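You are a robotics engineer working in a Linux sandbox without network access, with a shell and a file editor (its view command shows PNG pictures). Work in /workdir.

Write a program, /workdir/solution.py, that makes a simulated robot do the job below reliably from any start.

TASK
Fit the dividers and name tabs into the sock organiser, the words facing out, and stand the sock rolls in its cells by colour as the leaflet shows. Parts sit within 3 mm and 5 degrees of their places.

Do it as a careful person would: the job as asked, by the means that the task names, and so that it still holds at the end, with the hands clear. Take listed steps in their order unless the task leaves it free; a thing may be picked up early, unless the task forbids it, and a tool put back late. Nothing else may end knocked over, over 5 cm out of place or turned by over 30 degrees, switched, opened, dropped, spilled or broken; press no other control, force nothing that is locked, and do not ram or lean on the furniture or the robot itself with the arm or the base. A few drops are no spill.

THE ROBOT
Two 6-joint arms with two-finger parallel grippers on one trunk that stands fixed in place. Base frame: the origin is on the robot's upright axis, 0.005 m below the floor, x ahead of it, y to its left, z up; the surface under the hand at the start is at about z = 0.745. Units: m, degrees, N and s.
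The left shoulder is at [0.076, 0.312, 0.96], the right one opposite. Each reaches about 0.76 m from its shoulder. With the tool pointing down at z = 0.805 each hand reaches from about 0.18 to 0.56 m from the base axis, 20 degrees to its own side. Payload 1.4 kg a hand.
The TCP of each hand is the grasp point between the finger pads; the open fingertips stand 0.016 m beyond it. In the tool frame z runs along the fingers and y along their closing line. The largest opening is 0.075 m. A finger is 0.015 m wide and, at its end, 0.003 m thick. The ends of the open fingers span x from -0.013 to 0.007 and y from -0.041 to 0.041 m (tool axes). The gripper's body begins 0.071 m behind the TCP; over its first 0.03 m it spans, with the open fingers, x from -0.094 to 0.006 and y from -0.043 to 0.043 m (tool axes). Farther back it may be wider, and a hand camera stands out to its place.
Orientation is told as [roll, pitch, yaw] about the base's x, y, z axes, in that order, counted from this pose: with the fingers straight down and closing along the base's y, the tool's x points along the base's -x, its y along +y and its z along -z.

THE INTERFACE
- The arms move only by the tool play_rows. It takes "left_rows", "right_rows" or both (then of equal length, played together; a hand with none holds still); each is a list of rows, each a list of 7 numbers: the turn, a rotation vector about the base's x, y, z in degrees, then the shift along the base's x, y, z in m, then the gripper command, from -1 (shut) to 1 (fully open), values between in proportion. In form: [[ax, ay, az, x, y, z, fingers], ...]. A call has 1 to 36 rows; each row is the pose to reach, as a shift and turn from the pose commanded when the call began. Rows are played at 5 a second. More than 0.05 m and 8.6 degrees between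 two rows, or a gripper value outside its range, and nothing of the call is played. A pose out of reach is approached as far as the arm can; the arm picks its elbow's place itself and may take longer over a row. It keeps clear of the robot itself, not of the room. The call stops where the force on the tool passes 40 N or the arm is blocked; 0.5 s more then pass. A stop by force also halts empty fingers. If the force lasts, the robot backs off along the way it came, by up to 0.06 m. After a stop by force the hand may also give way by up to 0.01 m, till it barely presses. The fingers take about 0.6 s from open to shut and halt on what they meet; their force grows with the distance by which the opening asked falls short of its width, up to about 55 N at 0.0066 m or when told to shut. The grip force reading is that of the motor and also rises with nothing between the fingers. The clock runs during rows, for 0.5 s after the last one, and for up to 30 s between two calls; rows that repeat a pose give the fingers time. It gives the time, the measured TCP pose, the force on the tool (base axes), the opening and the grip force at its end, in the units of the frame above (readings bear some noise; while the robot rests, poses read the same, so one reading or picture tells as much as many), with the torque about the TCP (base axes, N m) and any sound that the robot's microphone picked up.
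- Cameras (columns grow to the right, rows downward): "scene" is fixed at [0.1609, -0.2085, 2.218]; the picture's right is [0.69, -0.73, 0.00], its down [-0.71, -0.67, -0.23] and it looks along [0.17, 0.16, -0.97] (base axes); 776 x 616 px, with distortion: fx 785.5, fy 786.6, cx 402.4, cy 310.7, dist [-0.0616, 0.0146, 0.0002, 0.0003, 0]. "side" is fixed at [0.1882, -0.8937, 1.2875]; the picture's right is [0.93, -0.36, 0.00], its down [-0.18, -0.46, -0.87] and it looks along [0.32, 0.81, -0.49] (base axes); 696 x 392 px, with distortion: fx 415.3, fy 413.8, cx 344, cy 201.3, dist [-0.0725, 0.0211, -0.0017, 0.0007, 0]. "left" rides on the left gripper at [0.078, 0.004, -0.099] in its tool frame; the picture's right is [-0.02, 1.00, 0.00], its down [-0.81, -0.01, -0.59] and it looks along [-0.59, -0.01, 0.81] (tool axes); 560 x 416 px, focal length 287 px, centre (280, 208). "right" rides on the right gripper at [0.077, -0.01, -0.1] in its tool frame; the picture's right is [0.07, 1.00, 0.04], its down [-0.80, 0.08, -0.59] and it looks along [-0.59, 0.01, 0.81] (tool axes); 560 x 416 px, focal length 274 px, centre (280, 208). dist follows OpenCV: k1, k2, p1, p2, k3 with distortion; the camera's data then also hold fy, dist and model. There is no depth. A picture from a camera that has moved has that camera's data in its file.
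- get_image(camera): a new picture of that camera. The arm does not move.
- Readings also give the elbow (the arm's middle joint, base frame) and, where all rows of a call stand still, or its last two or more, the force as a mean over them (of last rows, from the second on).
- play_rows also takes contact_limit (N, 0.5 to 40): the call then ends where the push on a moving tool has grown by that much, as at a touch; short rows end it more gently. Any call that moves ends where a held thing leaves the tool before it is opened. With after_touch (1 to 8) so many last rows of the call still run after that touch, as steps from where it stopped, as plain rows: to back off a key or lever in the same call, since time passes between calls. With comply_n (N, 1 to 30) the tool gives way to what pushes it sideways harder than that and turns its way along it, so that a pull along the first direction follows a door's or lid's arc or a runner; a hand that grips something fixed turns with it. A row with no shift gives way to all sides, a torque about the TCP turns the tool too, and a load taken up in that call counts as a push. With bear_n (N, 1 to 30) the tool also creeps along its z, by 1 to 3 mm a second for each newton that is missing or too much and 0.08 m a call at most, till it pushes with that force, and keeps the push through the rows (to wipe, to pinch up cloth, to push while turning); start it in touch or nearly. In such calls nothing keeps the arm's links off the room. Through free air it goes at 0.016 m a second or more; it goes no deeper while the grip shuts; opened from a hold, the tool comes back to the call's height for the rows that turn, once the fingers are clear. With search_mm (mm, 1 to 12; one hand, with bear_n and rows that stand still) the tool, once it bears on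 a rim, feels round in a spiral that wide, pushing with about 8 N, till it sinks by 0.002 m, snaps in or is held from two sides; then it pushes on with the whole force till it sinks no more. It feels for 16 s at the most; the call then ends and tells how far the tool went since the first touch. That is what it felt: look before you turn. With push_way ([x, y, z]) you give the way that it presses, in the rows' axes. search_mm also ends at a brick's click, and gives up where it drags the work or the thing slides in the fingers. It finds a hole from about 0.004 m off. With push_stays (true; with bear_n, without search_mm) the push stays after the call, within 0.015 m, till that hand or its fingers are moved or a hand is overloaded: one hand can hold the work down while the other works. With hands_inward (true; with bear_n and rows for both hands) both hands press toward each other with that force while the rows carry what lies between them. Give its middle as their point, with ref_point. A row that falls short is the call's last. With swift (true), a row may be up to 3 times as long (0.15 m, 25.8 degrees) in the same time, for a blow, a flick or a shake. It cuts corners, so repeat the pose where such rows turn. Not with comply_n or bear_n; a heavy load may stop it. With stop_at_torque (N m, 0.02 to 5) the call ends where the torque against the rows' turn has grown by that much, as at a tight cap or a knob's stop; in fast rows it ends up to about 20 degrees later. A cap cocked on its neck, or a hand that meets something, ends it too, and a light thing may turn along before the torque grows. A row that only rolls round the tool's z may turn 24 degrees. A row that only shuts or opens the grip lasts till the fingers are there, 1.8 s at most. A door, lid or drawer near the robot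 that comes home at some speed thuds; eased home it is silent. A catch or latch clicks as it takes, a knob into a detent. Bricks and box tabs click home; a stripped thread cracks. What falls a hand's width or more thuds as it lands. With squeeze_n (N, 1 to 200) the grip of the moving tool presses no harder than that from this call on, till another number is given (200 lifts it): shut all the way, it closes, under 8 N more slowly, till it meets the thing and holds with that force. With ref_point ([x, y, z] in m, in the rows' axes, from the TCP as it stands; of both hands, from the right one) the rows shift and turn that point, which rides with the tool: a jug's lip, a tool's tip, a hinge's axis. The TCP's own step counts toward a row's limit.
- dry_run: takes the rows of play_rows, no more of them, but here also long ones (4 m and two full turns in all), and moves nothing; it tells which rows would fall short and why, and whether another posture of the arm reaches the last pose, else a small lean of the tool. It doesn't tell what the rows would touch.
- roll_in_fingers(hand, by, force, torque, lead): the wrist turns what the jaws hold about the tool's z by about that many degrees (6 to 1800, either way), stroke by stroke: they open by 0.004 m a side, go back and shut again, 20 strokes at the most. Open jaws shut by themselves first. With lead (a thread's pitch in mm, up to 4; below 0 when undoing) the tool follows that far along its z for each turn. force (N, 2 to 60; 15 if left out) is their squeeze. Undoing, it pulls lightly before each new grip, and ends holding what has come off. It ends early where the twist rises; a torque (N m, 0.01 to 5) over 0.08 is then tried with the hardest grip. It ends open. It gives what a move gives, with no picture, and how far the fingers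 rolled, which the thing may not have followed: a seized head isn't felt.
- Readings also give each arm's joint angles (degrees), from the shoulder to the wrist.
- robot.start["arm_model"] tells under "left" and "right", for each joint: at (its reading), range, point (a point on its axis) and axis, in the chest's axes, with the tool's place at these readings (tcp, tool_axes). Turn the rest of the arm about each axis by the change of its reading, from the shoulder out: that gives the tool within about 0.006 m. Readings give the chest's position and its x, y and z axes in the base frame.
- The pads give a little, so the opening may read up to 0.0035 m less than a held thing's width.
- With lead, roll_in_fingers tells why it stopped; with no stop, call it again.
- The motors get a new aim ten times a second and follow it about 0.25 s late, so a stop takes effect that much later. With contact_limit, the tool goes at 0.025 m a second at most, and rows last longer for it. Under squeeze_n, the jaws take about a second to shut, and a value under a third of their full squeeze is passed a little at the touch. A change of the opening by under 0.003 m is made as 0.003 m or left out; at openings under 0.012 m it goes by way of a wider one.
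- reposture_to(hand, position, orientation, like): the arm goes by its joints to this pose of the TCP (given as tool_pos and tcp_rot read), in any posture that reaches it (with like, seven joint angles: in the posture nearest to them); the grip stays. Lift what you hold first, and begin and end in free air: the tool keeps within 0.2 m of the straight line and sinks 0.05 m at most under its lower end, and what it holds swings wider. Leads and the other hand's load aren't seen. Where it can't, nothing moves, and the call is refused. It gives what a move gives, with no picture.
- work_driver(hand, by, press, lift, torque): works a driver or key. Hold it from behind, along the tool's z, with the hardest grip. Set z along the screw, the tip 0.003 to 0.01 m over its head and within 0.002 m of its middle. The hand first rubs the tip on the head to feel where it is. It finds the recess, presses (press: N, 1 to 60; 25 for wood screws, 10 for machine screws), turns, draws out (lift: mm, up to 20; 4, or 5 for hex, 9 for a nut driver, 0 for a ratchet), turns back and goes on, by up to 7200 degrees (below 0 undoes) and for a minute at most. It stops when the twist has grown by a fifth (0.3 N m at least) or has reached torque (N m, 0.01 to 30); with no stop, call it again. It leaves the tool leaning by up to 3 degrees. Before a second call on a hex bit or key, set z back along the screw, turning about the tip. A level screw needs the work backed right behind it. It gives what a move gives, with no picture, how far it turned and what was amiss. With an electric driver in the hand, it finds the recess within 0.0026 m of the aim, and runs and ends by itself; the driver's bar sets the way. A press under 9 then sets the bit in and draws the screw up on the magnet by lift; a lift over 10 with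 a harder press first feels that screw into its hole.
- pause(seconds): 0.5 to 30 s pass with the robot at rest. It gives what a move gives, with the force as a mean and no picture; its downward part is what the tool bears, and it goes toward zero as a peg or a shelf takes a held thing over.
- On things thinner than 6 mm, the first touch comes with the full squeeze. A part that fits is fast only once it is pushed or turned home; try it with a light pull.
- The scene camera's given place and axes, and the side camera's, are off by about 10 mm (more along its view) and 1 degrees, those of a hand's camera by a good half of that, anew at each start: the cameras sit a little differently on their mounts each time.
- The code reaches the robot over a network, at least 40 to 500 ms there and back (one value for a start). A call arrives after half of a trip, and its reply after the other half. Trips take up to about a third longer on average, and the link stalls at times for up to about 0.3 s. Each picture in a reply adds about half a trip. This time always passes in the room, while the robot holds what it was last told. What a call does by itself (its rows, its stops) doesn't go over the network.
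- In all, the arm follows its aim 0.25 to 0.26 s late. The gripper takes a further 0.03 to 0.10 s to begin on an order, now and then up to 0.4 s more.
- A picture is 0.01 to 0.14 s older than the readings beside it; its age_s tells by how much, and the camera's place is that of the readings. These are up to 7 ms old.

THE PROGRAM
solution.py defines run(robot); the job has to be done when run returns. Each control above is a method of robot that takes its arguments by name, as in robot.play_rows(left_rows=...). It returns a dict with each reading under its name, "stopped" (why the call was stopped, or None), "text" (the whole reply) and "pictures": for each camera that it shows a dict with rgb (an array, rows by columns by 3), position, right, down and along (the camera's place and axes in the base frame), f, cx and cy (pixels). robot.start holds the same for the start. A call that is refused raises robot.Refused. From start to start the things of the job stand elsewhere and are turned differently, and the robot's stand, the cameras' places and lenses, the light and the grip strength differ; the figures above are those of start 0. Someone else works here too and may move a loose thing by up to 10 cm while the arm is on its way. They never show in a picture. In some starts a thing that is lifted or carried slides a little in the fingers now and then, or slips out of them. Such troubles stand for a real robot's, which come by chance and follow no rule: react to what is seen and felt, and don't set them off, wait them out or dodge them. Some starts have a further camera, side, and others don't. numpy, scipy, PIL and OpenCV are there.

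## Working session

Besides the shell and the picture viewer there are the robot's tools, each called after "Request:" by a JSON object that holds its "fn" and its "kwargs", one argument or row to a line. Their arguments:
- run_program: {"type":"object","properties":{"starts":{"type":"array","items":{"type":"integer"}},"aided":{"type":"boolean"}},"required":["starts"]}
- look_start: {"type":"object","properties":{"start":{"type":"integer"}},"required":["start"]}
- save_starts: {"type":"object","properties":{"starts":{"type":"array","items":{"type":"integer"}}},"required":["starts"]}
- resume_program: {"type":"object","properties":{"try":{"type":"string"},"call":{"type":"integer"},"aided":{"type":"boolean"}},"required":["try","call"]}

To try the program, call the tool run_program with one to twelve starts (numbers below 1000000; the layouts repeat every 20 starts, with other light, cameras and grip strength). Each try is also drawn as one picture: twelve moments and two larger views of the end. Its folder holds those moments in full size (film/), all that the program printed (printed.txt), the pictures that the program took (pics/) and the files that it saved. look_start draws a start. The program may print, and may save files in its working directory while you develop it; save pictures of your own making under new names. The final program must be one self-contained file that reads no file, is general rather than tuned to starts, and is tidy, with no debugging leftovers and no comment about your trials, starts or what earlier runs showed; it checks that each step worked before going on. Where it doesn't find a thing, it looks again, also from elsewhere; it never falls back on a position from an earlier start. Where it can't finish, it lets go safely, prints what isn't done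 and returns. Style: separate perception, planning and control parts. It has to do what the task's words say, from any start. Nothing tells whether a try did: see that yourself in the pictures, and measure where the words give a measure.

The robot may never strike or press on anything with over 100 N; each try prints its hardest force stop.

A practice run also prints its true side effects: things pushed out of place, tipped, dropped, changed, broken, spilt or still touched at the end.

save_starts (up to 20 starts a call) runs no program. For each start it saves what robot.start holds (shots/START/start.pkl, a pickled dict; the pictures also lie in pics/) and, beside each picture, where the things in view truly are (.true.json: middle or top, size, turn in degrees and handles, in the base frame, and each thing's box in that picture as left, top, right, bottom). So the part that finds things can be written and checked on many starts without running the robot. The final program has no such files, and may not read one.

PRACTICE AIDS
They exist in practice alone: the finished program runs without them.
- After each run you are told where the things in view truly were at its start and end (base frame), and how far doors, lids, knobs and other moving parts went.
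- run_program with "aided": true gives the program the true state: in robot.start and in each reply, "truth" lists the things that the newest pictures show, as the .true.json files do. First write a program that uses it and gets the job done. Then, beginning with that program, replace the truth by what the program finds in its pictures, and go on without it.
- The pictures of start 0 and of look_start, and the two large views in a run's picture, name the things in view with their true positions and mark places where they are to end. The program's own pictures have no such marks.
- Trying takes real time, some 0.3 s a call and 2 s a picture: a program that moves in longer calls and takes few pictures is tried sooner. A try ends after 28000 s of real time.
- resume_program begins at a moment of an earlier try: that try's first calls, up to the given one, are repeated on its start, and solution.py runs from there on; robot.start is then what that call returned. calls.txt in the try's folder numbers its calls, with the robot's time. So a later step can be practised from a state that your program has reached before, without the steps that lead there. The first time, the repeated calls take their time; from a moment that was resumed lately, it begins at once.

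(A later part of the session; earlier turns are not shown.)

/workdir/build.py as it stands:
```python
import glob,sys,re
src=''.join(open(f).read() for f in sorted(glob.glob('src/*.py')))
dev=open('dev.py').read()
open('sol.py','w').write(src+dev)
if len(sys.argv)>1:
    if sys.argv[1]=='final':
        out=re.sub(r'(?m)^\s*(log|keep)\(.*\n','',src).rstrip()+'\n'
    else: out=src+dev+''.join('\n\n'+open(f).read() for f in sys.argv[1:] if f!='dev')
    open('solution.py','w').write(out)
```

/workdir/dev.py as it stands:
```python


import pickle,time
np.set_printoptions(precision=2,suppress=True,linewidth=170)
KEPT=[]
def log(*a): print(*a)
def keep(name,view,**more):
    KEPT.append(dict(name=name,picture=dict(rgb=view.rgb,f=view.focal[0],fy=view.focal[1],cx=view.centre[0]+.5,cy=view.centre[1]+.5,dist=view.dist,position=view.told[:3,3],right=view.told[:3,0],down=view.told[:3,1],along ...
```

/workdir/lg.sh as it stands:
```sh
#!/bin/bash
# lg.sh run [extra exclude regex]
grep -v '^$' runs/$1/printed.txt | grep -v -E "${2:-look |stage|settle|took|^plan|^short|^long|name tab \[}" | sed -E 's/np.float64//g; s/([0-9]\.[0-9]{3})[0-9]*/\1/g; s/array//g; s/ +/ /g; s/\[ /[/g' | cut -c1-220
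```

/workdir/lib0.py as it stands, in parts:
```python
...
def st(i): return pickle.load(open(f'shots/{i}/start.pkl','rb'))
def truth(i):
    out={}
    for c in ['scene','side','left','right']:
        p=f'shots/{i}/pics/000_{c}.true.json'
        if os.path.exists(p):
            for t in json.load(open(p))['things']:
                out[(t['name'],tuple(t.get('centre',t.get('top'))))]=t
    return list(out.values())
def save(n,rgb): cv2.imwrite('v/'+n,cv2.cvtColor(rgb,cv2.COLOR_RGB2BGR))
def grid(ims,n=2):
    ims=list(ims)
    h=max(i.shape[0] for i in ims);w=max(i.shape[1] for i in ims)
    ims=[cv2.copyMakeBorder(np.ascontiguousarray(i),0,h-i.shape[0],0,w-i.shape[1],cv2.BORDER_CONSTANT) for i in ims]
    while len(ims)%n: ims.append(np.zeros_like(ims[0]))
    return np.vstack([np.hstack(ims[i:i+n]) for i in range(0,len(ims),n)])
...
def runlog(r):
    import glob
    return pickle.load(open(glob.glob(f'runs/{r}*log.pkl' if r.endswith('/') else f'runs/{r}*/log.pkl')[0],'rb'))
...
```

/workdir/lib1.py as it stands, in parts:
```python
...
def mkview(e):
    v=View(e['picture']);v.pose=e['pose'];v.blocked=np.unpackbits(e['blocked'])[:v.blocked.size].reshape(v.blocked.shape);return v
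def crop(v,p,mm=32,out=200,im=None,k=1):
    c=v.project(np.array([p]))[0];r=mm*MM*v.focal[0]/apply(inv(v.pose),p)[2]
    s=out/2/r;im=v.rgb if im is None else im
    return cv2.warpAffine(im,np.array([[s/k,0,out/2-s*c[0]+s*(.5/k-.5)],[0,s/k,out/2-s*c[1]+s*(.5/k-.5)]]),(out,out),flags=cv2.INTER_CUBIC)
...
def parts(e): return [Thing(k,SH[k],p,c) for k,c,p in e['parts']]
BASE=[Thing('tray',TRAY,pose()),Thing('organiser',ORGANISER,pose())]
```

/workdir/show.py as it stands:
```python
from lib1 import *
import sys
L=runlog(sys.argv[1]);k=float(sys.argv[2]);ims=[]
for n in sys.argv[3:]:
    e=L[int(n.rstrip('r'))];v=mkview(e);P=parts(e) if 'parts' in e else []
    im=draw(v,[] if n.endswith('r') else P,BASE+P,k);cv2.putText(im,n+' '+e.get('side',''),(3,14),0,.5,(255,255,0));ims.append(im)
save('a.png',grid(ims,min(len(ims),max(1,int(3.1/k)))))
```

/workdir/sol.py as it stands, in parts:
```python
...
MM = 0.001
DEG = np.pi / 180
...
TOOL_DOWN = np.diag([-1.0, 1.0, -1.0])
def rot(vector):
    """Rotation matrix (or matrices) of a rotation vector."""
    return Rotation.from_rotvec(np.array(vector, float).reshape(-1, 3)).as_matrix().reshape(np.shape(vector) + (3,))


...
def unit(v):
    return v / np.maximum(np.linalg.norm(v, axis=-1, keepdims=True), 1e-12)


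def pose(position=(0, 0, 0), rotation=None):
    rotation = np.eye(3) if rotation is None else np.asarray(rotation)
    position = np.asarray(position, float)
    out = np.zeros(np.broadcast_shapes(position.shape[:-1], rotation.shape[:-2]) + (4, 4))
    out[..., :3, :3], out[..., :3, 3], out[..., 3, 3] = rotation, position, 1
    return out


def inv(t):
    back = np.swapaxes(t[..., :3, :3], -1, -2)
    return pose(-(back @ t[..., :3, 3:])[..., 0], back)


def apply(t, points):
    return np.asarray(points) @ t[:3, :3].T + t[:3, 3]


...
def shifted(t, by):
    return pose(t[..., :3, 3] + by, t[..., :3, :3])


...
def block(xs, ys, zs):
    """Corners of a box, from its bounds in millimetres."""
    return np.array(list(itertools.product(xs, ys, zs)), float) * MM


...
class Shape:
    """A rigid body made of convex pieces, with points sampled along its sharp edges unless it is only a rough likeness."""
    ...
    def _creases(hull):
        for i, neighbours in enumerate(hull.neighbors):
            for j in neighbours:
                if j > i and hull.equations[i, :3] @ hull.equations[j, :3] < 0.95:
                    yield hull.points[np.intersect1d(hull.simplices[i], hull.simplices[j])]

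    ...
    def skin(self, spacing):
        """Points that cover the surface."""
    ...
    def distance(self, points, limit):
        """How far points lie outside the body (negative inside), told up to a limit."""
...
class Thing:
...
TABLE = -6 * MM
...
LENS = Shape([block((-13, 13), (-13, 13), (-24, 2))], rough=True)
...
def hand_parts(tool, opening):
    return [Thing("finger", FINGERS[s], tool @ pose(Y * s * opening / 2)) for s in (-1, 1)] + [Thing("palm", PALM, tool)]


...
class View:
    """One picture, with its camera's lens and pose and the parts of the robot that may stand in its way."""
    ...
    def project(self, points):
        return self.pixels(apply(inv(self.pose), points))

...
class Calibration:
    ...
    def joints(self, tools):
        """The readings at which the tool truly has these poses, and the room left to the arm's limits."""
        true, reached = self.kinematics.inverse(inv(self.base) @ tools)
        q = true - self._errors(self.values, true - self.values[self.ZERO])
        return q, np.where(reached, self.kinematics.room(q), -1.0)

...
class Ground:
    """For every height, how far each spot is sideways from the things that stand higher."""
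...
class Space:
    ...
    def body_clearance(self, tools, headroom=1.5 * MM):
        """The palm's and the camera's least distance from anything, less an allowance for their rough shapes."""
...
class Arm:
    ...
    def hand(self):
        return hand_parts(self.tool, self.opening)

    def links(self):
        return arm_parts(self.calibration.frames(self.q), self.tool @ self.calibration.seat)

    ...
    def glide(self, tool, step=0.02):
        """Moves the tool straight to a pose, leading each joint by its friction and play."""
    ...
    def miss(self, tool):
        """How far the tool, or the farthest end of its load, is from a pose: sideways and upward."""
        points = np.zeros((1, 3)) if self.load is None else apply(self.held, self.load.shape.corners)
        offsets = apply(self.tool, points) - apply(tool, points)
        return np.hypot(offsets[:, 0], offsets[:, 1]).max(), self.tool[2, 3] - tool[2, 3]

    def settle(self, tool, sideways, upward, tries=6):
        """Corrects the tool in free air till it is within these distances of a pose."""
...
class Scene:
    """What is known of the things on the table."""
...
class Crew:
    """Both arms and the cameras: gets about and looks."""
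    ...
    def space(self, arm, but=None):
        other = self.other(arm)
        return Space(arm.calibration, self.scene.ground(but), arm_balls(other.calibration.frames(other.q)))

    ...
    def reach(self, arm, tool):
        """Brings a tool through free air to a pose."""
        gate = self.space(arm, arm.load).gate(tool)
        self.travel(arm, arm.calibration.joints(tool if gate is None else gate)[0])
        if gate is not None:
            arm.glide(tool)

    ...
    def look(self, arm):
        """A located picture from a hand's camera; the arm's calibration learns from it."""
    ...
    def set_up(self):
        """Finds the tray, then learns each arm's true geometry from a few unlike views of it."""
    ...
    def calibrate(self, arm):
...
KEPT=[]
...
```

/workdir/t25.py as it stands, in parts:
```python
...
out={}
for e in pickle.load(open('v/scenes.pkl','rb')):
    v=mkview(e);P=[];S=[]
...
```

View /workdir/v/a.png

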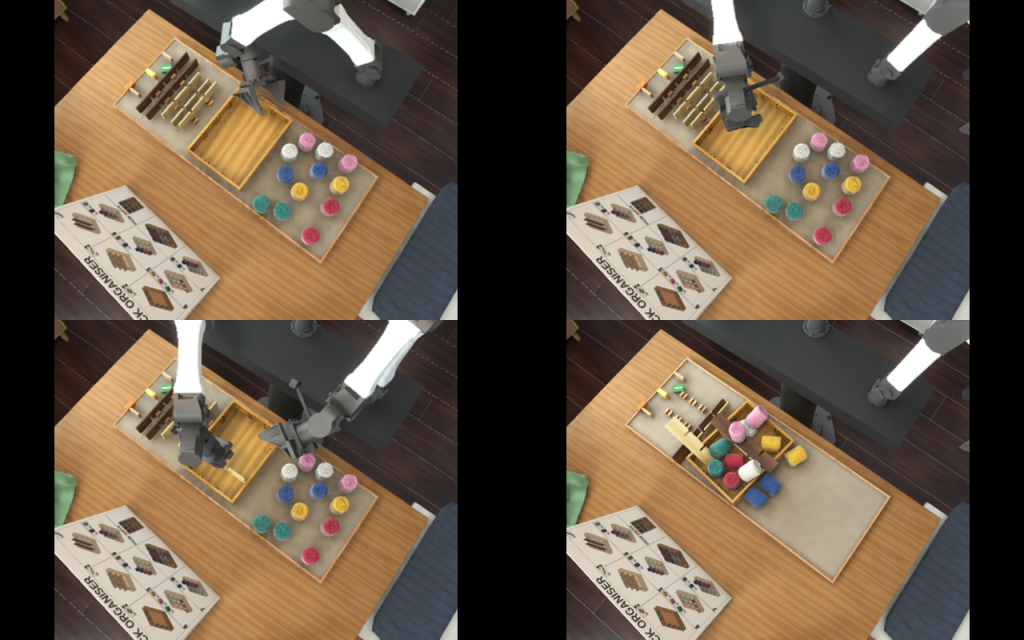

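```bash
cd /workdir && ./lg.sh 013_start15 | tail -32; for s in 10 13 18; do echo "--- $s"; ./lg.sh 013_start$s 'look |settle|took|^short|^long|name tab \[|merits|stage' | awk '/=== yellow name/{p=1} /=== blue/{p=0} p' ; done; python3 -c "
from lib0 import *
print(sorted(set(t['name'] for i in range(20) for t in truth(i))))"
```

```text
SETBACK the left hand was stopped: it fell short
!! None ['left hand out of reach, approached as far as the arm can: row 1 (row 1: the arm would meet the other arm; short by 0.017 m and 0.0 degrees)'] [[-45. 44. -13. -29. 38. -85.]
 [-45. 42. -16. -24. 38. -85.]]
!! resync [-0.06 0.03 -0.01 -0.07 0. 0.09] t: 519.1
lef
Traceback (most recent call last):
 File "solution.py", line 1614, in run
 try: Transfer(crew,part,m).run()
 ~~~~~~~~~~~~~~~~~~~~~~~~~^^
 File "solution.py", line 1466, in run
 self.crew.reach(self.arm, self.move.take.hover)
 ~~~~~~~~~~~~~~~^^^^^^^^^^^^^^^^^^^^^^^^^^^^^^^^
 File "solution.py", line 1377, in reach
 self.travel(arm, arm.calibration.joints(tool if gate is None else gate)[0])
 ~~~~~~~~~~~^^^^^^^^^^^^^^^^^^^^^^^^^^^^^^^^^^^^^^^^^^^^^^^^^^^^^^^^^^^^^^^^
 File "solution.py", line 1363, in travel
 arm.run(arm.paced(way))
 ~~~~~~~^^^^^^^^^^^^^^^^
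 File "solution.py", line 1269, in run
 raise Setback(f"the {self} was stopped: {reason}")
<run_path>.Setback: the left hand was stopped: it fell short
During handling of the above exception, another exception occurred:
Traceback (most recent call last):
 File "solution.py", line 1616, in run
 print('SETBACK',e);m.arm.load=None;m.arm.set_grip(min(m.arm.opening+.012,WIDEST));m.arm.glide(shifted(m.arm.tool,Z*.04));crew.look(m.arm);break
 ~~~~~~~~~~~^^^^^^^^^^^^^^^^^^^^^^^^^^^
 File "solution.py", line 1291, in glide
 self.run(q[1:] + way * self.FRICTION - play)
 ~~~~~~~~^^^^^^^^^^^^^^^^^^^^^^^^^^^^^^^^^^^^
 File "solution.py", line 1269, in run
 raise Setback(f"the {self} was stopped: {reason}")
<run_path>.Setback: the left hand was stopped: it fell short
--- 10
=== yellow name tab t 279.3 pic 51
plan yellow name tab 11.63 floor 2.18
 right hand [0.61 0.17 26.69] [0. -14.75 9.14] [-110. -325. 7.3] 56 56
 hover [0.1 10.14] [0.76 -0.19 -0.21 0.13 0.07 -0.04]
 shut 0.000 0.1 [2.2 -2.9]
SETBACK the fingers didn't close on the yellow name tab as they should
=== orange name tab t 306.0 pic 53
plan orange name tab 11.3 floor 1.19
 right hand [0.27 0.34 44.25] [0. -10.61 -6.31] [-110. -325. 7.3] 56 56
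 hover [0.55 93.78] [-0.51 -1.02 0.8 -0.07 0.02 0.16]
SETBACK the fingers met something on their way down to the orange name tab
=== green name tab t 325.7 pic 55
plan green name tab 11.04 floor 1.75
 right hand [0.11 0.12 2.7 ] [0. -15.3 5. ] [-110. -325. 7.3] 56 56
 hover [0.81 92.71] [0.43 -0.01 0. -0.19 0.2 -0.55]
 shut 0.035 21.6 [1.5 -1.3]
 load [0.83 57.5 0.61 8.53] [2.43 0.71 -2.45 -0.13 0.92 -0.09] 0.035
 leave [0.11 4.04 1.13]
 load [0.88 59.51 0.64 10.28] [-0.02 -0.17 0.25 0.13 0.12 -0.05] 0.035
 left -0.079
 placed [0.81 91.81 0.7 43.2 ] [-0.06 0.42 1.58 -0.09 0.19 0.7 ]
=== green name tab t 360.5 pic 62
plan green name tab 6.97 floor 1.55
 right hand [0.2 1.16 35.17] [0. -17.11 14.18] [0. -390. 17.4] 56 56
 hover [0.77 65.8 ] [-0.01 -0.29 0.18 0.02 -0.1 -0.05]
 shut 0.035 21.7 [0.4 -0.7]
 load [0.73 82.16] [0.92 0.28 -0.55 0.04 0.4 -0.5 ] 0.035
 leave [1.16 0.43 0.72]
 load [0.81 89.94] [0.04 0.24 -0.75 -0.26 0.06 0.43] 0.035
 left 1.290
 placed [0.73 111.7 ] [-0.73 -1.23 0.86 0.28 -0.25 -0.49]
=== green name tab t 401.7 pic 66
plan green name tab 1.92 floor 2.32
 right hand [1.11 0.37 2.59] [0. 0. 12.] [-135.5 -67. 43.7] 35 35
 hover [0.77 62.98] [0.05 0.56 -0.25 -0.33 -0.05 0.34]
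 shut 0.014 22.1 [0.6 -1.6]
 load [0.76 50.69 0.74 14.88] [0.26 -0.15 0.82 -0.06 -1.79 0.17] 0.014
 leave [0.37 2.53 1.72]
 load [0.81 53.71 0.72 14.3 ] [-1.14 0.07 0.01 0.25 -0.89 -0.03] 0.014
 left 1.650
 placed [0.71 63.25 0.78 46.2 ] [0.8 -0.21 0.2 0.34 0.62 -0.02]
--- 13
=== yellow name tab t 297.1 pic 54
plan yellow name tab 1.95 floor 1.68
 right hand [0.3 0.45 24.11] [0. -3.44 24.45] [-135.5 67. 43.7] 56 56
 hover [0.57 39.46] [-0.05 -0.3 0.68 0.33 0.2 -0.45]
 shut 0.035 21.1 [0.5 -0.8]
 load [0.88 67.89 0.72 24.46] [1.59 -0.31 -0.26 0.07 -1.27 -0.09] 0.035
 leave [0.47 2.13 1.19]
 load [0.93 71.56 0.52 14.64] [0.56 0.03 0.16 -0.15 -0.74 0.08] 0.035
 left 0.477
 placed [0.93 84.11 0.82 45.05] [-0.1 -0.55 -0.25 -0.42 0.47 -0.25]
=== orange name tab t 335.9 pic 61
plan orange name tab 3.26 floor 1.68
 right hand [0.25 2.06 30.52] [0. -9.86 15. ] [-135.5 0. 43.7] 56 56
 hover [0.86 117.33] [-0.17 0.2 -0.22 0.22 0.01 -0. ]
 shut 0.035 21.9 [0.6 -1.4]
SETBACK there is no free way for the right hand
=== green name tab t 362.1 pic 63
plan green name tab 3.32 floor 1.73
 right hand [0.23 2.07 14.92] [0. -13.16 15. ] [-135.5 -67. 43.7] 50 56
 hover [0.83 86.82] [0. 0.45 0.33 -0.65 0.55 -0.49]
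 shut 0.035 20.9 [0.9 0.7]
SETBACK there is no free way for the right hand
--- 18
=== yellow name tab t 282.6 pic 54
plan yellow name tab 6.68 floor 1.79
 right hand [0.36 0.11 2.8 ] [0. -12. 5.] [-110. -325. 7.3] 50 56
 hover [0.71 81.47] [-0.15 -0.31 -0.01 -1.01 0.11 0.19]
 shut 0.035 21.0 [1.2 1. ]
 load [0.81 62.63 0.4 1.98] [-2.5 0.49 16.7 -0.01 32.16 -0.31] 0.035
 leave [inf 15.74 32.15]
 load [0.74 69.84 0.26 3.13] [-2.28 -0.13 -18.1 0.04 49.5 0.44] 0.035
 left 24.335
 placed [0.91 78.86 0.47 25.78] [-0.69 -0.44 15.28 0.47 0.03 -0.58]
=== yellow name tab t 318.2 pic 61
plan yellow name tab 2.57 floor 1.54
 right hand [0.26 0.87 39.6 ] [0. -10.26 19.28] [-135.5 67. 43.7] 56 56
 hover [0.78 95.77] [0.05 -0.13 -0.11 -1.17 -0.09 -0.17]
SETBACK the fingers met something on their way down to the yellow name tab
=== orange name tab t 344.5 pic 63
plan orange name tab 1.76 floor 1.77
 right hand [0.27 0.28 13.99] [0. -6.14 24.45] [-135.5 0. 43.7] 56 56
 hover [0.5 41.97] [-0.16 -0.18 0.01 -0.18 0.36 0.13]
 shut 0.035 22.6 [1.2 2.1]
 load [0.82 62.07 0.54 20.38] [-0.44 0.09 0.05 0.27 -0.68 -0.01] 0.035
 leave [0.28 2.54 0.81]
 load [0.63 47.38 0.58 21.02] [0.58 0.39 -0.56 0.27 -0.18 -0.05] 0.035
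 left 0.372
 placed [0.87 72.6 0.69 41.81] [-0.15 0.22 0.22 0.35 0.52 -0.08]
=== green name tab t 375.9 pic 70
plan green name tab 3.85 floor 1.75
 right hand [1.19 1.64 31.28] [0. -13.16 15. ] [-135.5 -67. 43.7] 42 56
 hover [0.84 88.26] [0.19 -0.1 0.07 -0.47 -0.07 -0.13]
 shut 0.035 21.8 [1. -0.6]
 load [0.61 62.7 0.73 31.6 ] [-1.07 -0.66 0.59 0.02 0.36 -0.23] 0.035
 leave [1.63 2.14 0.36]
 load [0.72 74.81 0.76 27.98] [-1.1 0.94 -0.07 0. -0.37 -0.38] 0.035
 left -0.650
 placed [0.8 126.92 0.65 39.18] [1.2 0.46 0.14 1.61 -0.24 -0.08]
['blue sock roll', 'green name tab', 'long divider', 'orange name tab', 'red sock roll', 'short divider', 'sock organiser', 'white sock roll', 'yellow name tab', 'yellow sock roll']
```

```bash
cd /workdir && python3 show.py 013_start18 0.75 54r 55r 56r 57r 58r 59r 60r 61r; ./lg.sh 013_start10 'XXX' | awk '/=== orange name/{p=1} /=== green/{p=0} p'; ./lg.sh 013_start18 'XXX' | awk '/=== yellow name/{p=1} /=== orange/{p=0} p'
```

```text
=== orange name tab t 306.0 pic 53
plan orange name tab 11.3 floor 1.19
 right hand [0.27 0.34 44.25] [0. -10.61 -6.31] [-110. -325. 7.3] 56 56
 look right 0.77 391 [-1.15 -0.53 -1.03 -0.22 0.26 -0.01]
 hover [0.55 93.78] [-0.51 -1.02 0.8 -0.07 0.02 0.16]
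 settle 1 [0.4 -1.1] [0.3 0.2 -0.1]
 stage [0.5 0.1] [-1.1, 0.1, 1.2]
 stage [0.5 -0.9] [-4.9, 4.3, 2.9]
 stage [0.5 5.4] [-2.8, 1.4, 3.5]
SETBACK the fingers met something on their way down to the orange name tab
 look right 0.77 386 [-0.8 0.13 -0.79 -0.2 0.29 0.1 ]
=== yellow name tab t 282.6 pic 54
plan yellow name tab 6.68 floor 1.79
 right hand [0.36 0.11 2.8 ] [0. -12. 5.] [-110. -325. 7.3] 50 56
 look right 0.7 480 [-1.19 0.4 -0.81 -0.07 -0.1 0.16]
 hover [0.71 81.47] [-0.15 -0.31 -0.01 -1.01 0.11 0.19]
 settle 1 [1. -0.3] [0. 0.5 0.8]
 stage [2.7 2.4] [9.4, -3.7, -1.3]
 stage [2. 2.6] [5.1, -0.9, 0.0]
 settle 3 [0.4 -0.5] [-0.4 0.5 0.6]
 shut 0.035 21.0 [1.2 1. ]
 look right 0.55 469 [-0.43 -0.44 -0.06 -0.06 -0.16 -0.03]
 look left 0.65 516 [-0.81 -0.17 0.78 -0.6 0.11 -0.01]
 merits 7 36 [-2.37 -0.01 16.66 0.09 32.08 -0.27]
 load [0.81 62.63 0.4 1.98] [-2.5 0.49 16.7 -0.01 32.16 -0.31] 0.035
 leave [inf 15.74 32.15]
 settle 1 [0.4 -1. ] [-0.4 0.4 0.8]
 look right 0.5 523 [0.36 -0.76 0.01 -0.18 -0.01 0.01]
 look left 0.65 517 [-0.55 -0.62 0.57 -0.55 0.12 0. ]
 merits -3 36 [-1.91 0.06 -18.2 0.04 49.36 0.47]
 load [0.74 69.84 0.26 3.13] [-2.28 -0.13 -18.1 0.04 49.5 0.44] 0.035
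 stage [1. 0.] [-1.3, 0.6, 0.2]
 stage [1.4 3.3] [0.3, 1.1, 2.8]
 stage [1.7 13.3] [-6.9, 2.4, 9.8]
 left 24.335
 look right 0.5 500 [0.35 -0.62 0.03 -0.16 -0.02 0.07]
 look left 0.65 509 [-0.43 -0.91 0.48 -0.49 0.13 0.02]
 placed [0.91 78.86 0.47 25.78] [-0.69 -0.44 15.28 0.47 0.03 -0.58]
 took 43.820
=== yellow name tab t 318.2 pic 61
plan yellow name tab 2.57 floor 1.54
 right hand [0.26 0.87 39.6 ] [0. -10.26 19.28] [-135.5 67. 43.7] 56 56
 look right 0.6 633 [-0.98 0.07 -0.18 0.04 -0.06 0.15]
 hover [0.78 95.77] [0.05 -0.13 -0.11 -1.17 -0.09 -0.17]
 settle 1 [0.7 0.1] [-0.4 0.3 0.8]
 stage [0.5 -0.3] [3.6, 2.7, 0.8]
 stage [0.5 8.8] [-1.0, 0.1, 5.7]
SETBACK the fingers met something on their way down to the yellow name tab
 look right 0.6 634 [-0.15 0.46 -0.04 0.06 -0.04 0.11]
```

View /workdir/v/a.png

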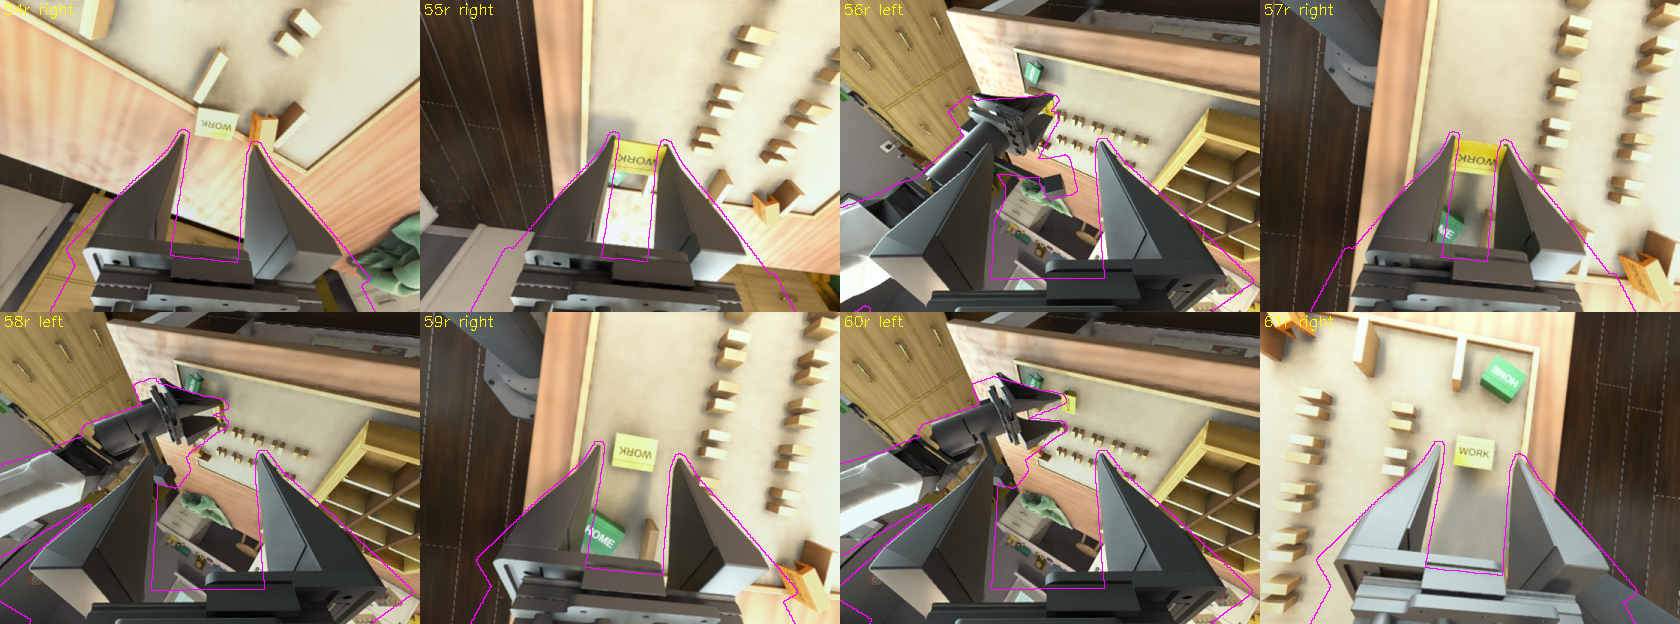

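```bash
cd /workdir && grep -n -E ' 3(3[0-9]|4[0-5])\.' runs/013_start18/calls.txt | cut -c1-200 | head -30; python3 - <<'E'
from lib1 import *
for r,n in (('013_start18',61),('013_start10',53)):
    L=runlog(r)
    for k in (n,n+1):
        e=L[k];T=e['tool'];print(r,k,e['t'],(T[:3,3]/MM).round(1),'z',T[:3,2].round(2),'x',T[:3,0].round(2),'y',T[:3,1].round(2),(e['q']/DEG).round(),e['opening'])
    T=shifted(L[n+1]['tool'],-.04*Z)
    P=parts(L[n])
    for h in hand_parts(T,.056):
        pts=apply(h.pose,h.shape.skin(.002))
        print(h.kind,'lowest',(pts[pts[:,2].argmin()]/MM).round(1),[(str(t),round(d/MM,1)) for t in BASE+P if (d:=t.shape.distance(apply(inv(t.pose),pts),.03).min())<.03])
E
```

```text
212:212 334.6 s play_rows
213:213 338.7 s play_rows
214:214 338.8 s get_image
215:215 340.1 s play_rows
216:216 341.2 s play_rows
217:217 342.3 s play_rows
218:218 343.3 s play_rows
219:219 344.5 s play_rows
220:220 344.6 s get_image
013_start18 61 334.6 [-111.2 -291.1   63.8] z [ 0.   -0.63 -0.77] x [-0.01 -0.77  0.63] y [-1.    0.01 -0.01] [ 27.  44.  12. -39. -35.  56.] 0.0563
013_start18 62 344.5 [-106.5 -288.4   70.8] z [ 0.02 -0.66 -0.76] x [-0.   -0.76  0.66] y [-1.   -0.01 -0.02] [ 27.  44.  11. -37. -37.  56.] 0.0683
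finger lowest [ -78.2 -295.6   16.6] [('tray', np.float64(12.0)), ('yellow name tab', np.float64(14.3))]
finger lowest [-137.  -296.1   15.6] [('tray', np.float64(15.6)), ('yellow name tab', np.float64(5.4))]
palm lowest [-153.4 -171.2   22.1] [('tray', np.float64(11.6))]
013_start10 53 316.5 [  65.7 -496.6   63.8] z [ 0.33  0.61 -0.72] x [0.35 0.63 0.69] y [ 0.88 -0.48  0.  ] [-29.  57. -15. -39.  44. -82.] 0.0562
013_start10 54 325.7 [  65.3 -499.1   62.4] z [ 0.34  0.61 -0.72] x [0.36 0.62 0.7 ] y [ 0.87 -0.49 -0.01] [-30.  58. -15. -38.  45. -83.] 0.068
finger lowest [  44.9 -478.     8.6] [('orange name tab', np.float64(9.2))]
finger lowest [  96.1 -507.     7.8] [('orange name tab', np.float64(10.7))]
palm lowest [  47.5 -623.4    7.1] []
```

```bash
cd /workdir && python3 - <<'E'
from lib1 import *
S=pickle.load(open('v/scenes.pkl','rb'));print(type(S),type(S[0]))
ims=[]
for i in range(20):
    v=View(st(i)['pictures']['scene']);p=S[i] if isinstance(S[i],np.ndarray) else S[i][0]
    v.pose=p
    xs=np.arange(.5,-.3,-.004);ys=np.arange(.8,-.8,-.004)
    P=np.stack(np.meshgrid(xs,ys,[-.006],indexing='ij'),-1)[:,:,0]
    px=v.project(P.reshape(-1,3)).reshape(P.shape[:2]+(2,)).astype(np.float32)
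    im=cv2.remap(v.rgb,px,None,cv2.INTER_LINEAR);cv2.putText(im,str(i),(3,14),0,.5,(255,255,0));ims.append(im)
save('a.png',grid(ims,4))
E
```

```text
<class 'list'> <class 'dict'>Traceback (most recent call last):
  File "<stdin>", line 5, in <module>
KeyError: 0
```

View /workdir/v/a.png

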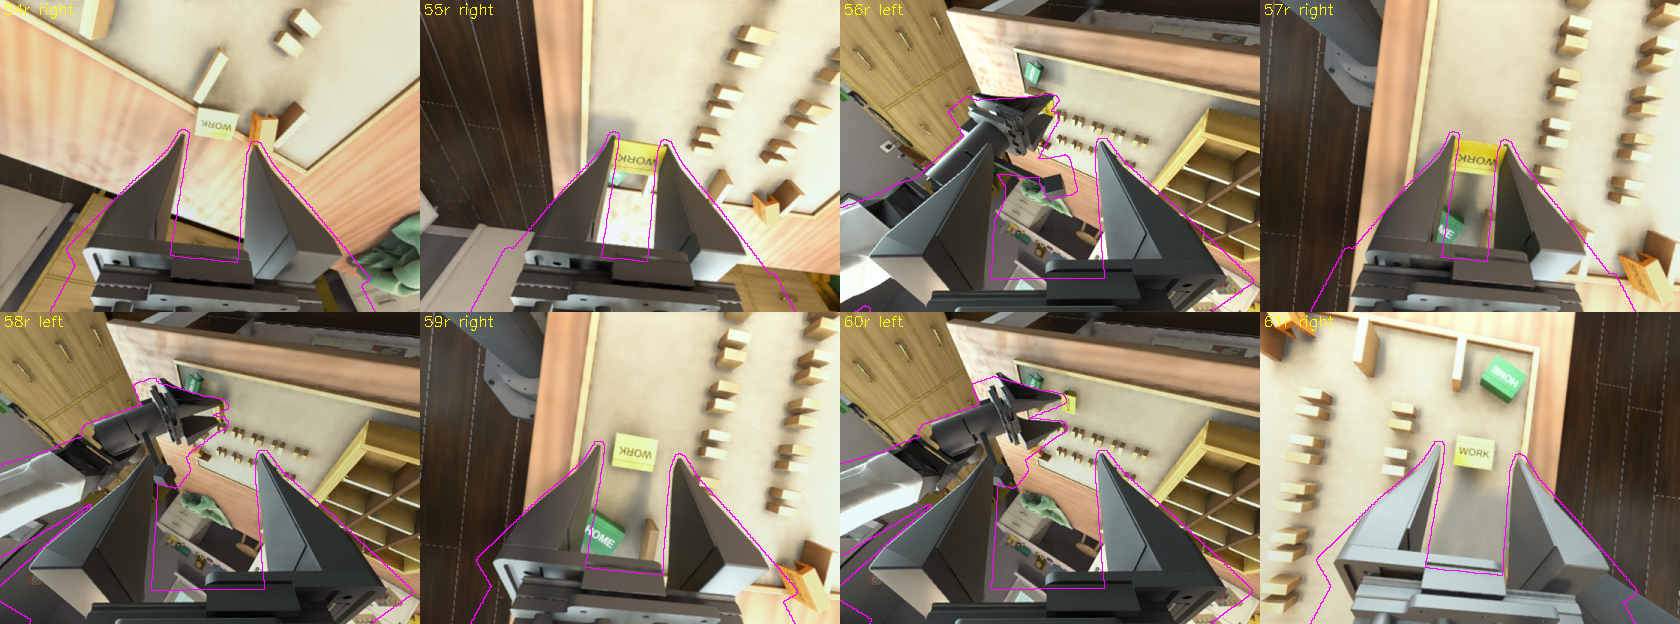

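```bash
cd /workdir && python3 - <<'E'
from lib1 import *
S=pickle.load(open('v/scenes.pkl','rb'));print(S[0].keys())
ims=[]
for i in range(20):
    v=mkview(S[i])
    xs=np.arange(.5,-.3,-.004);ys=np.arange(.8,-.8,-.004)
    P=np.stack(np.meshgrid(xs,ys,[-.006],indexing='ij'),-1)[:,:,0]
    px=v.project(P.reshape(-1,3)).reshape(P.shape[:2]+(2,)).astype(np.float32)
    im=cv2.remap(v.rgb,px,None,cv2.INTER_LINEAR);cv2.putText(im,str(i),(3,14),0,.5,(255,255,0));ims.append(im)
save('a.png',grid(ims,4))
E
```

```text
dict_keys(['i', 'picture', 'pose', 'blocked'])
```

View /workdir/v/a.png

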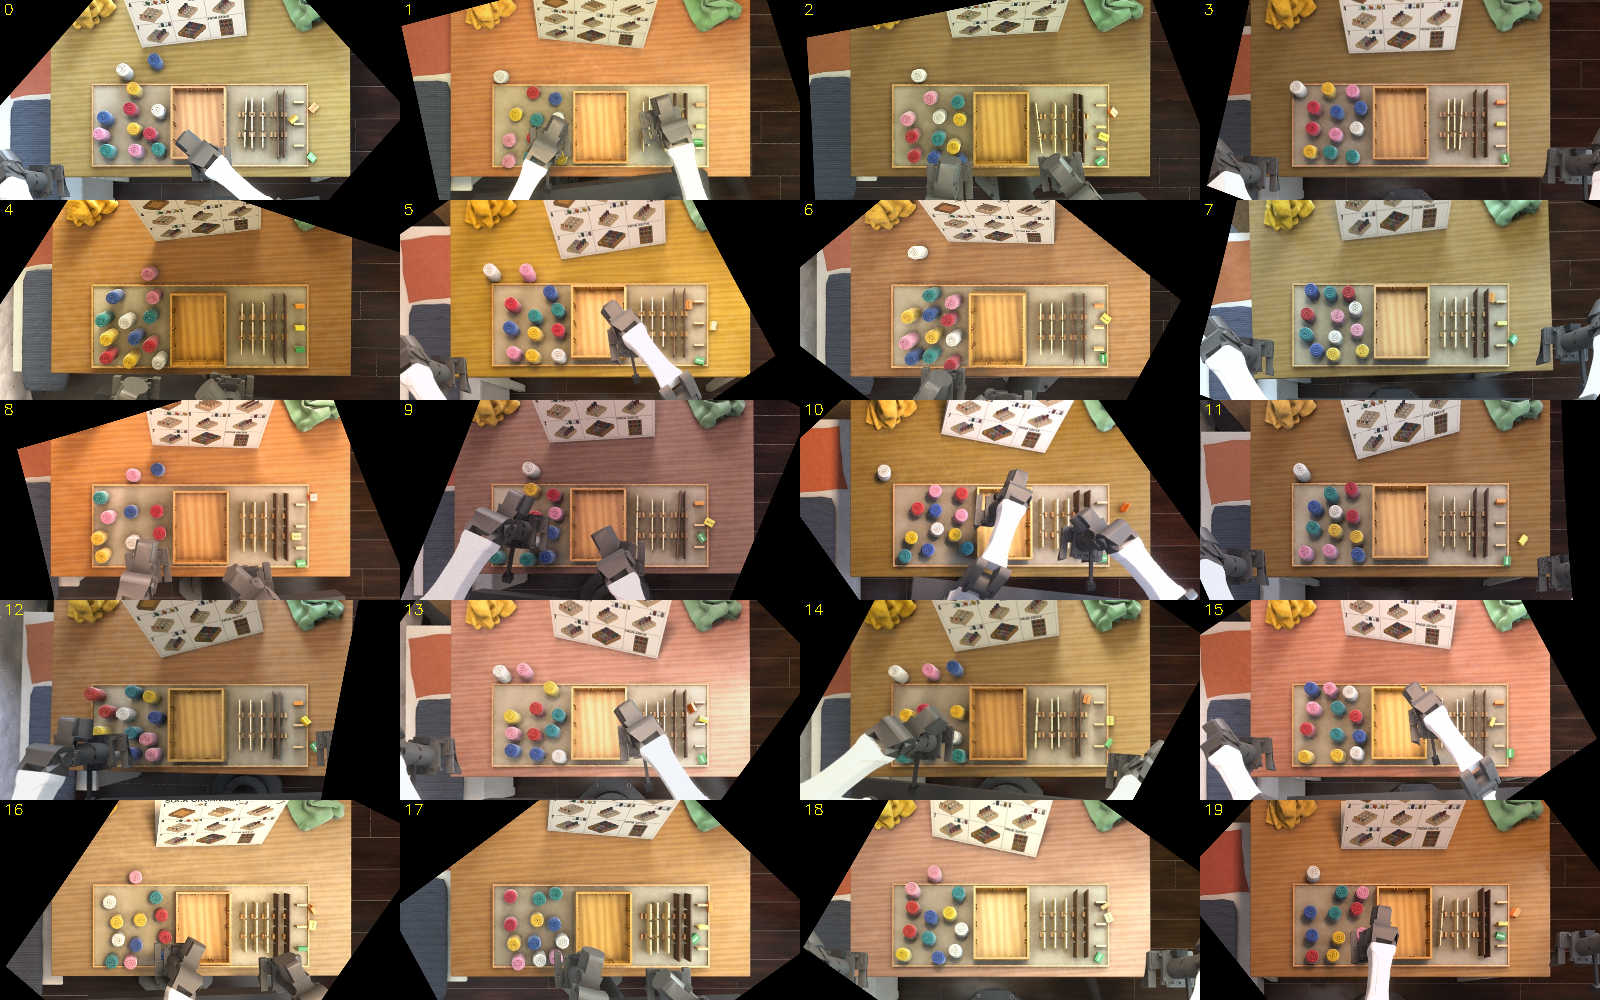

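```bash
cd /workdir && cat > ex8.py <<'E'
def run(robot):
    scene=Scene();crew=Crew(robot,scene)
    try:
        crew.set_up()
        blanket=Thing('b',Shape([block((-140,140),(-430,430),(0,60))],rough=True),pose());scene.parts.append(blanket)
        arm=crew.arms[1];scene.standing=lambda but=None:[scene.tray,scene.organiser]
        g=Ground([scene.tray,blanket]);scene.ground=lambda but=None:g
        crew.calibrate(arm)
        for opening,tilt,side in [(56,t,0) for t in (0,20,28,33,38,43,50,60,75)]+[(20,t,0) for t in (33,43,60)]+[(56,-t,0) for t in(20,40,55)]+[(o,0,s) for o in(20,74) for s in (40,60,75)]:
            best=None
            for yaw in np.arange(0,360,10):
                for x in np.arange(-.15,.2,.03):
                    T=pose((x,-.53,0),rot(Z*yaw*DEG)@TOOL_DOWN@rot(-Y*tilt*DEG*-1)@rot(X*side*DEG))
                    pts=np.concatenate([apply(h.pose,h.shape.corners) for h in hand_parts(T,opening*MM)]+[apply(T@arm.calibration.seat,LENS.corners)])
                    dz=TABLE-pts[:,2].min();T=shifted(T,Z*dz);pts[:,2]+=dz
                    low=pts[pts[:,2]<.03]
                    if low[:,1].max()>-.455 or low[:,1].min()<-.595 or low[:,0].min()<-.19 or low[:,0].max()>.25: continue
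                    q,room=arm.calibration.joints(np.array([T,shifted(T,Z*.05)]))
                    sp=crew.space(arm)
                    if sp.body_clearance(shifted(T,Z*.012))<.004: continue
                    if room.min()>3*DEG and (best is None or room.min()>best[0]): best=(room.min(),T)
            if best is None: print(opening,tilt,side,'none');continue
            T=best[1];arm.grip=opening*MM
            try:
                crew.reach(arm,shifted(T,Z*.05));crew.look(arm);arm.settle(shifted(T,Z*.026),MM,MM)
                out=[]
                for h in np.arange(22,-16,-4):
                    S=shifted(T,Z*h*MM);arm.glide(S);out.append(round(arm.miss(S)[1]/MM,1))
                    def lows():
                        return [round((apply(h.pose,h.shape.corners)[:,2].min()-TABLE)/MM,1) for h in arm.hand()+arm.links()[1:]]
                    if min(lows())-h>6: break
                print('RES',opening,tilt,side,'x_z',round(T[2,0],2),np.array(lows()),np.array(out))
                arm.glide(shifted(T,Z*.05))
            except Setback as e: print('RES',opening,tilt,side,e)
    except Exception:
        import traceback;print(traceback.format_exc())
    finally:
        pickle.dump(KEPT,open('log.pkl','wb'));print('\n'*3000)
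E
python3 build.py ex8.py
```

```text
(no output)
```

Request:
{"fn": "run_program", "kwargs": {
  "starts": [17],
  "aided": true
}}

```text
start 17: the program ran to its end; ended at 367 s after 235 calls; force stops 0; side effects: none; picture: runs/014_start17/film.png
truly, at the start (base frame, m): sock organiser middle [0.427, 0.074, 0.773], turned -92.0 degrees; short divider middle [0.415, -0.107, 0.769], turned 178.0 degrees; short divider middle [0.421, -0.133, 0.769], turned 178.0 degrees; short divider middle [0.419, -0.175, 0.769], turned 178.0 degrees; long divider middle [0.418, -0.217, 0.769], turned 178.0 degrees; long divider middle [0.417, -0.259, 0.769], turned 178.0 degrees; yellow name tab middle [0.415, -0.316, 0.765], turned -92.0 degrees; orange name tab middle [0.493, -0.347, 0.765], turned -3.0 degrees; green name tab middle [0.367, -0.291, 0.754], turned -48.0 degrees; yellow sock roll middle [0.467, 0.326, 0.778], turned -38.0 degrees; yellow sock roll middle [0.38, 0.417, 0.778], turned 154.0 degrees; blue sock roll middle [0.448, 0.262, 0.778], turned 148.0 degrees; blue sock roll middle [0.379, 0.34, 0.778], turned 38.0 degrees; white sock roll middle [0.382, 0.233, 0.778], turned 83.0 degrees; white sock roll middle [0.316, 0.321, 0.778], turned -45.0 degrees; red sock roll middle [0.559, 0.425, 0.778], turned -170.0 degrees
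truly, at the end (base frame, m): sock organiser middle [0.427, 0.074, 0.773], turned -92.0 degrees; short divider middle [0.415, -0.107, 0.769], turned 178.0 degrees; short divider middle [0.421, -0.133, 0.769], turned 178.0 degrees; short divider middle [0.419, -0.175, 0.769], turned 178.0 degrees; long divider middle [0.418, -0.217, 0.769], turned 178.0 degrees; long divider middle [0.417, -0.259, 0.769], turned 178.0 degrees; yellow name tab middle [0.415, -0.316, 0.765], turned -92.0 degrees; orange name tab middle [0.493, -0.347, 0.765], turned -3.0 degrees; green name tab middle [0.367, -0.291, 0.754], turned -48.0 degrees; yellow sock roll middle [0.467, 0.326, 0.778], turned -38.0 degrees; yellow sock roll middle [0.38, 0.417, 0.778], turned 154.0 degrees; blue sock roll middle [0.448, 0.262, 0.778], turned 148.0 degrees; blue sock roll middle [0.379, 0.34, 0.778], turned 38.0 degrees; white sock roll middle [0.382, 0.233, 0.778], turned 83.0 degrees; white sock roll middle [0.316, 0.321, 0.778], turned -45.0 degrees; red sock roll middle [0.559, 0.425, 0.778], turned -170.0 degrees
```

```bash
cd /workdir && grep -E 'RES|none|Trace|Error|!!' runs/014_start17/printed.txt | cut -c1-170
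```

```text
RES 56 0 0 x_z 0.0 [  1.    1.4  87.4 105.1] [-0.5 -0.5 -0.7 -1.1 -0.7 -0.3  3.4  7.2]
RES 56 20 0 x_z 0.34 [  2.4   2.4  51.  129.2] [-1.3 -1.3 -0.3 -0.5 -0.1  1.3  4.8  8.4]
RES 56 28 0 x_z 0.47 [  2.2   2.3  36.  133. ] [-0.8 -0.9 -1.  -0.8 -0.4  0.7  4.4  8.2]
RES 56 33 0 x_z 0.54 [  2.4   2.4  25.2 134.7] [-0.8 -0.7 -0.1 -0.3 -0.7  0.9  4.7  8.4]
RES 56 38 0 x_z 0.62 [  2.5   2.5  15.3 135.2] [-0.4 -1.6  0.3 -0.6 -0.2  0.8  4.8  8.5]
RES 56 43 0 x_z 0.68 [ 12.2  12.2  13.9 142.8] [0.5 0.5 0.2 2.1 6.2]
RES 56 50 0 x_z 0.77 [ 23.1  23.2  12.3 151.1] [0.4 1.  1.2 2.7 7. ]
56 60 0 none
56 75 0 none
RES 20 33 0 x_z 0.54 [  2.6   2.7  25.7 134.9] [-0.1 -0.5 -0.3 -0.8 -1.1  1.3  5.   8.6]
RES 20 43 0 x_z 0.68 [ 12.9  13.   14.4 143.5] [-0.6 -0.1 -0.   2.9  6.9]
20 60 0 none
RES 56 -20 0 x_z -0.34 [ 1.1  1.1 81.6 72.6] [ 0.4  0.1 -0.2 -0.3  0.3  0.2  3.4  7.1]
RES 56 -40 0 x_z -0.64 [ 0.3  0.4 64.4 30.6] [ 0.1 -0.7  0.5 -1.   0.7 -0.   2.9  6.3]
RES 56 -55 0 x_z -0.82 [-0.  -0.2 46.5 -5. ] [-0.4 -1.1 -1.6 -1.6 -0.5  0.2 -0.4  2.1  5.7  9.6]
RES 20 0 40 x_z 0.0 [14.9  0.2 44.5 83.6] [ 0.3  0.3 -0.  -0.7  0.5 -0.5  2.9  6.2]
20 0 60 none
RES 20 0 75 x_z 0.0 [31.7  6.8 -3.  41. ] [ 1.4  0.2  0.4 -0.  -1.  -0.5 -0.2  4.4  9.7]
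RES 74 0 40 x_z 0.0 [ 49.8   0.4  61.7 101.1] [-0.3  0.4  0.8 -0.   0.2  0.6  2.5  6.4]
RES 74 0 60 x_z 0.0 [66.6  0.3 37.1 80.2] [-0.4 -1.1 -0.7 -0.5 -0.3 -1.1  2.4  6.1]
RES 74 0 75 x_z 0.0 [78.8  4.5 20.6 63.3] [ 2.4  0.1  0.5 -0.1  0.7  2.4  6.8]
```

```bash
cd /workdir && cat > t32.py <<'E'
from lib1 import *
C=[]
for r in ('013_start18','013_start13','013_start15','013_start2'):
    L=runlog(r)
    for a,b in zip(L[19:100],L[20:]):
        if a['name']==b['name']=='look' and a['side']!=b['side'] and b['share']>.5:
            eye=apply(inv(a['tool']),b['pose'][:3,3])-(-.05,0,-.05)
            v=mkview(b);px=v.project(apply(a['tool'],np.array([[-.094,.05,-.05],[-.094,-.05,-.05],[0,0,0]])))
            if np.all((px>10)&(px<(550,330))): C.append((eye,a['tool'],a['opening'],b))
ims=[]
for d in ((0,1,0),(0,-1,0),(-1,0,0.3),(-1,.7,.3),(1,0,0.3),(0,.5,1)):
    eye,T,o,b=max(C,key=lambda c:unit(c[0])@unit(np.array(d,float))-np.linalg.norm(c[0])*.7)
    print(unit(eye),np.linalg.norm(eye),o)
    v=mkview(b);p=apply(T,(-.045,0,-.05));out=480;mm=95
    im=crop(v,p,mm,out);im=(255*(im/255.)**.6).astype(np.uint8);c=v.project(np.array([p]))[0];s=out/2/(mm*MM*v.focal[0]/apply(inv(v.pose),p)[2])
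    for h in hand_parts(T,o):
        for piece in h.shape.pieces:
            for l in Shape._creases(ConvexHull(piece)):
                px=(v.project(apply(h.pose,l))-c)*s+out/2
                for k in np.linspace(0,1,int(np.linalg.norm(px[1]-px[0])/5)+2): cv2.circle(im,tuple(int(x) for x in px[0]*(1-k)+px[1]*k),0,(0,255,0) if h.kind=='palm' else (255,0,0))
    ims.append(im)
save('a.png',grid(ims,3))
E
python3 t32.py
```

```text
[-0.25  0.95 -0.21] 0.26037584270506375 0.0042
[-0.09 -0.96 -0.26] 0.2740064572967282 0.0499
[-1.    0.08  0.02] 0.3605552907062941 0.0041
[-0.56  0.83 -0.07] 0.24962235643948008 0.0041
[ 0.78  0.62 -0.07] 0.32891117711616774 0.0563
[ 0.43 -0.09  0.9 ] 0.32348714913741883 0.075
```

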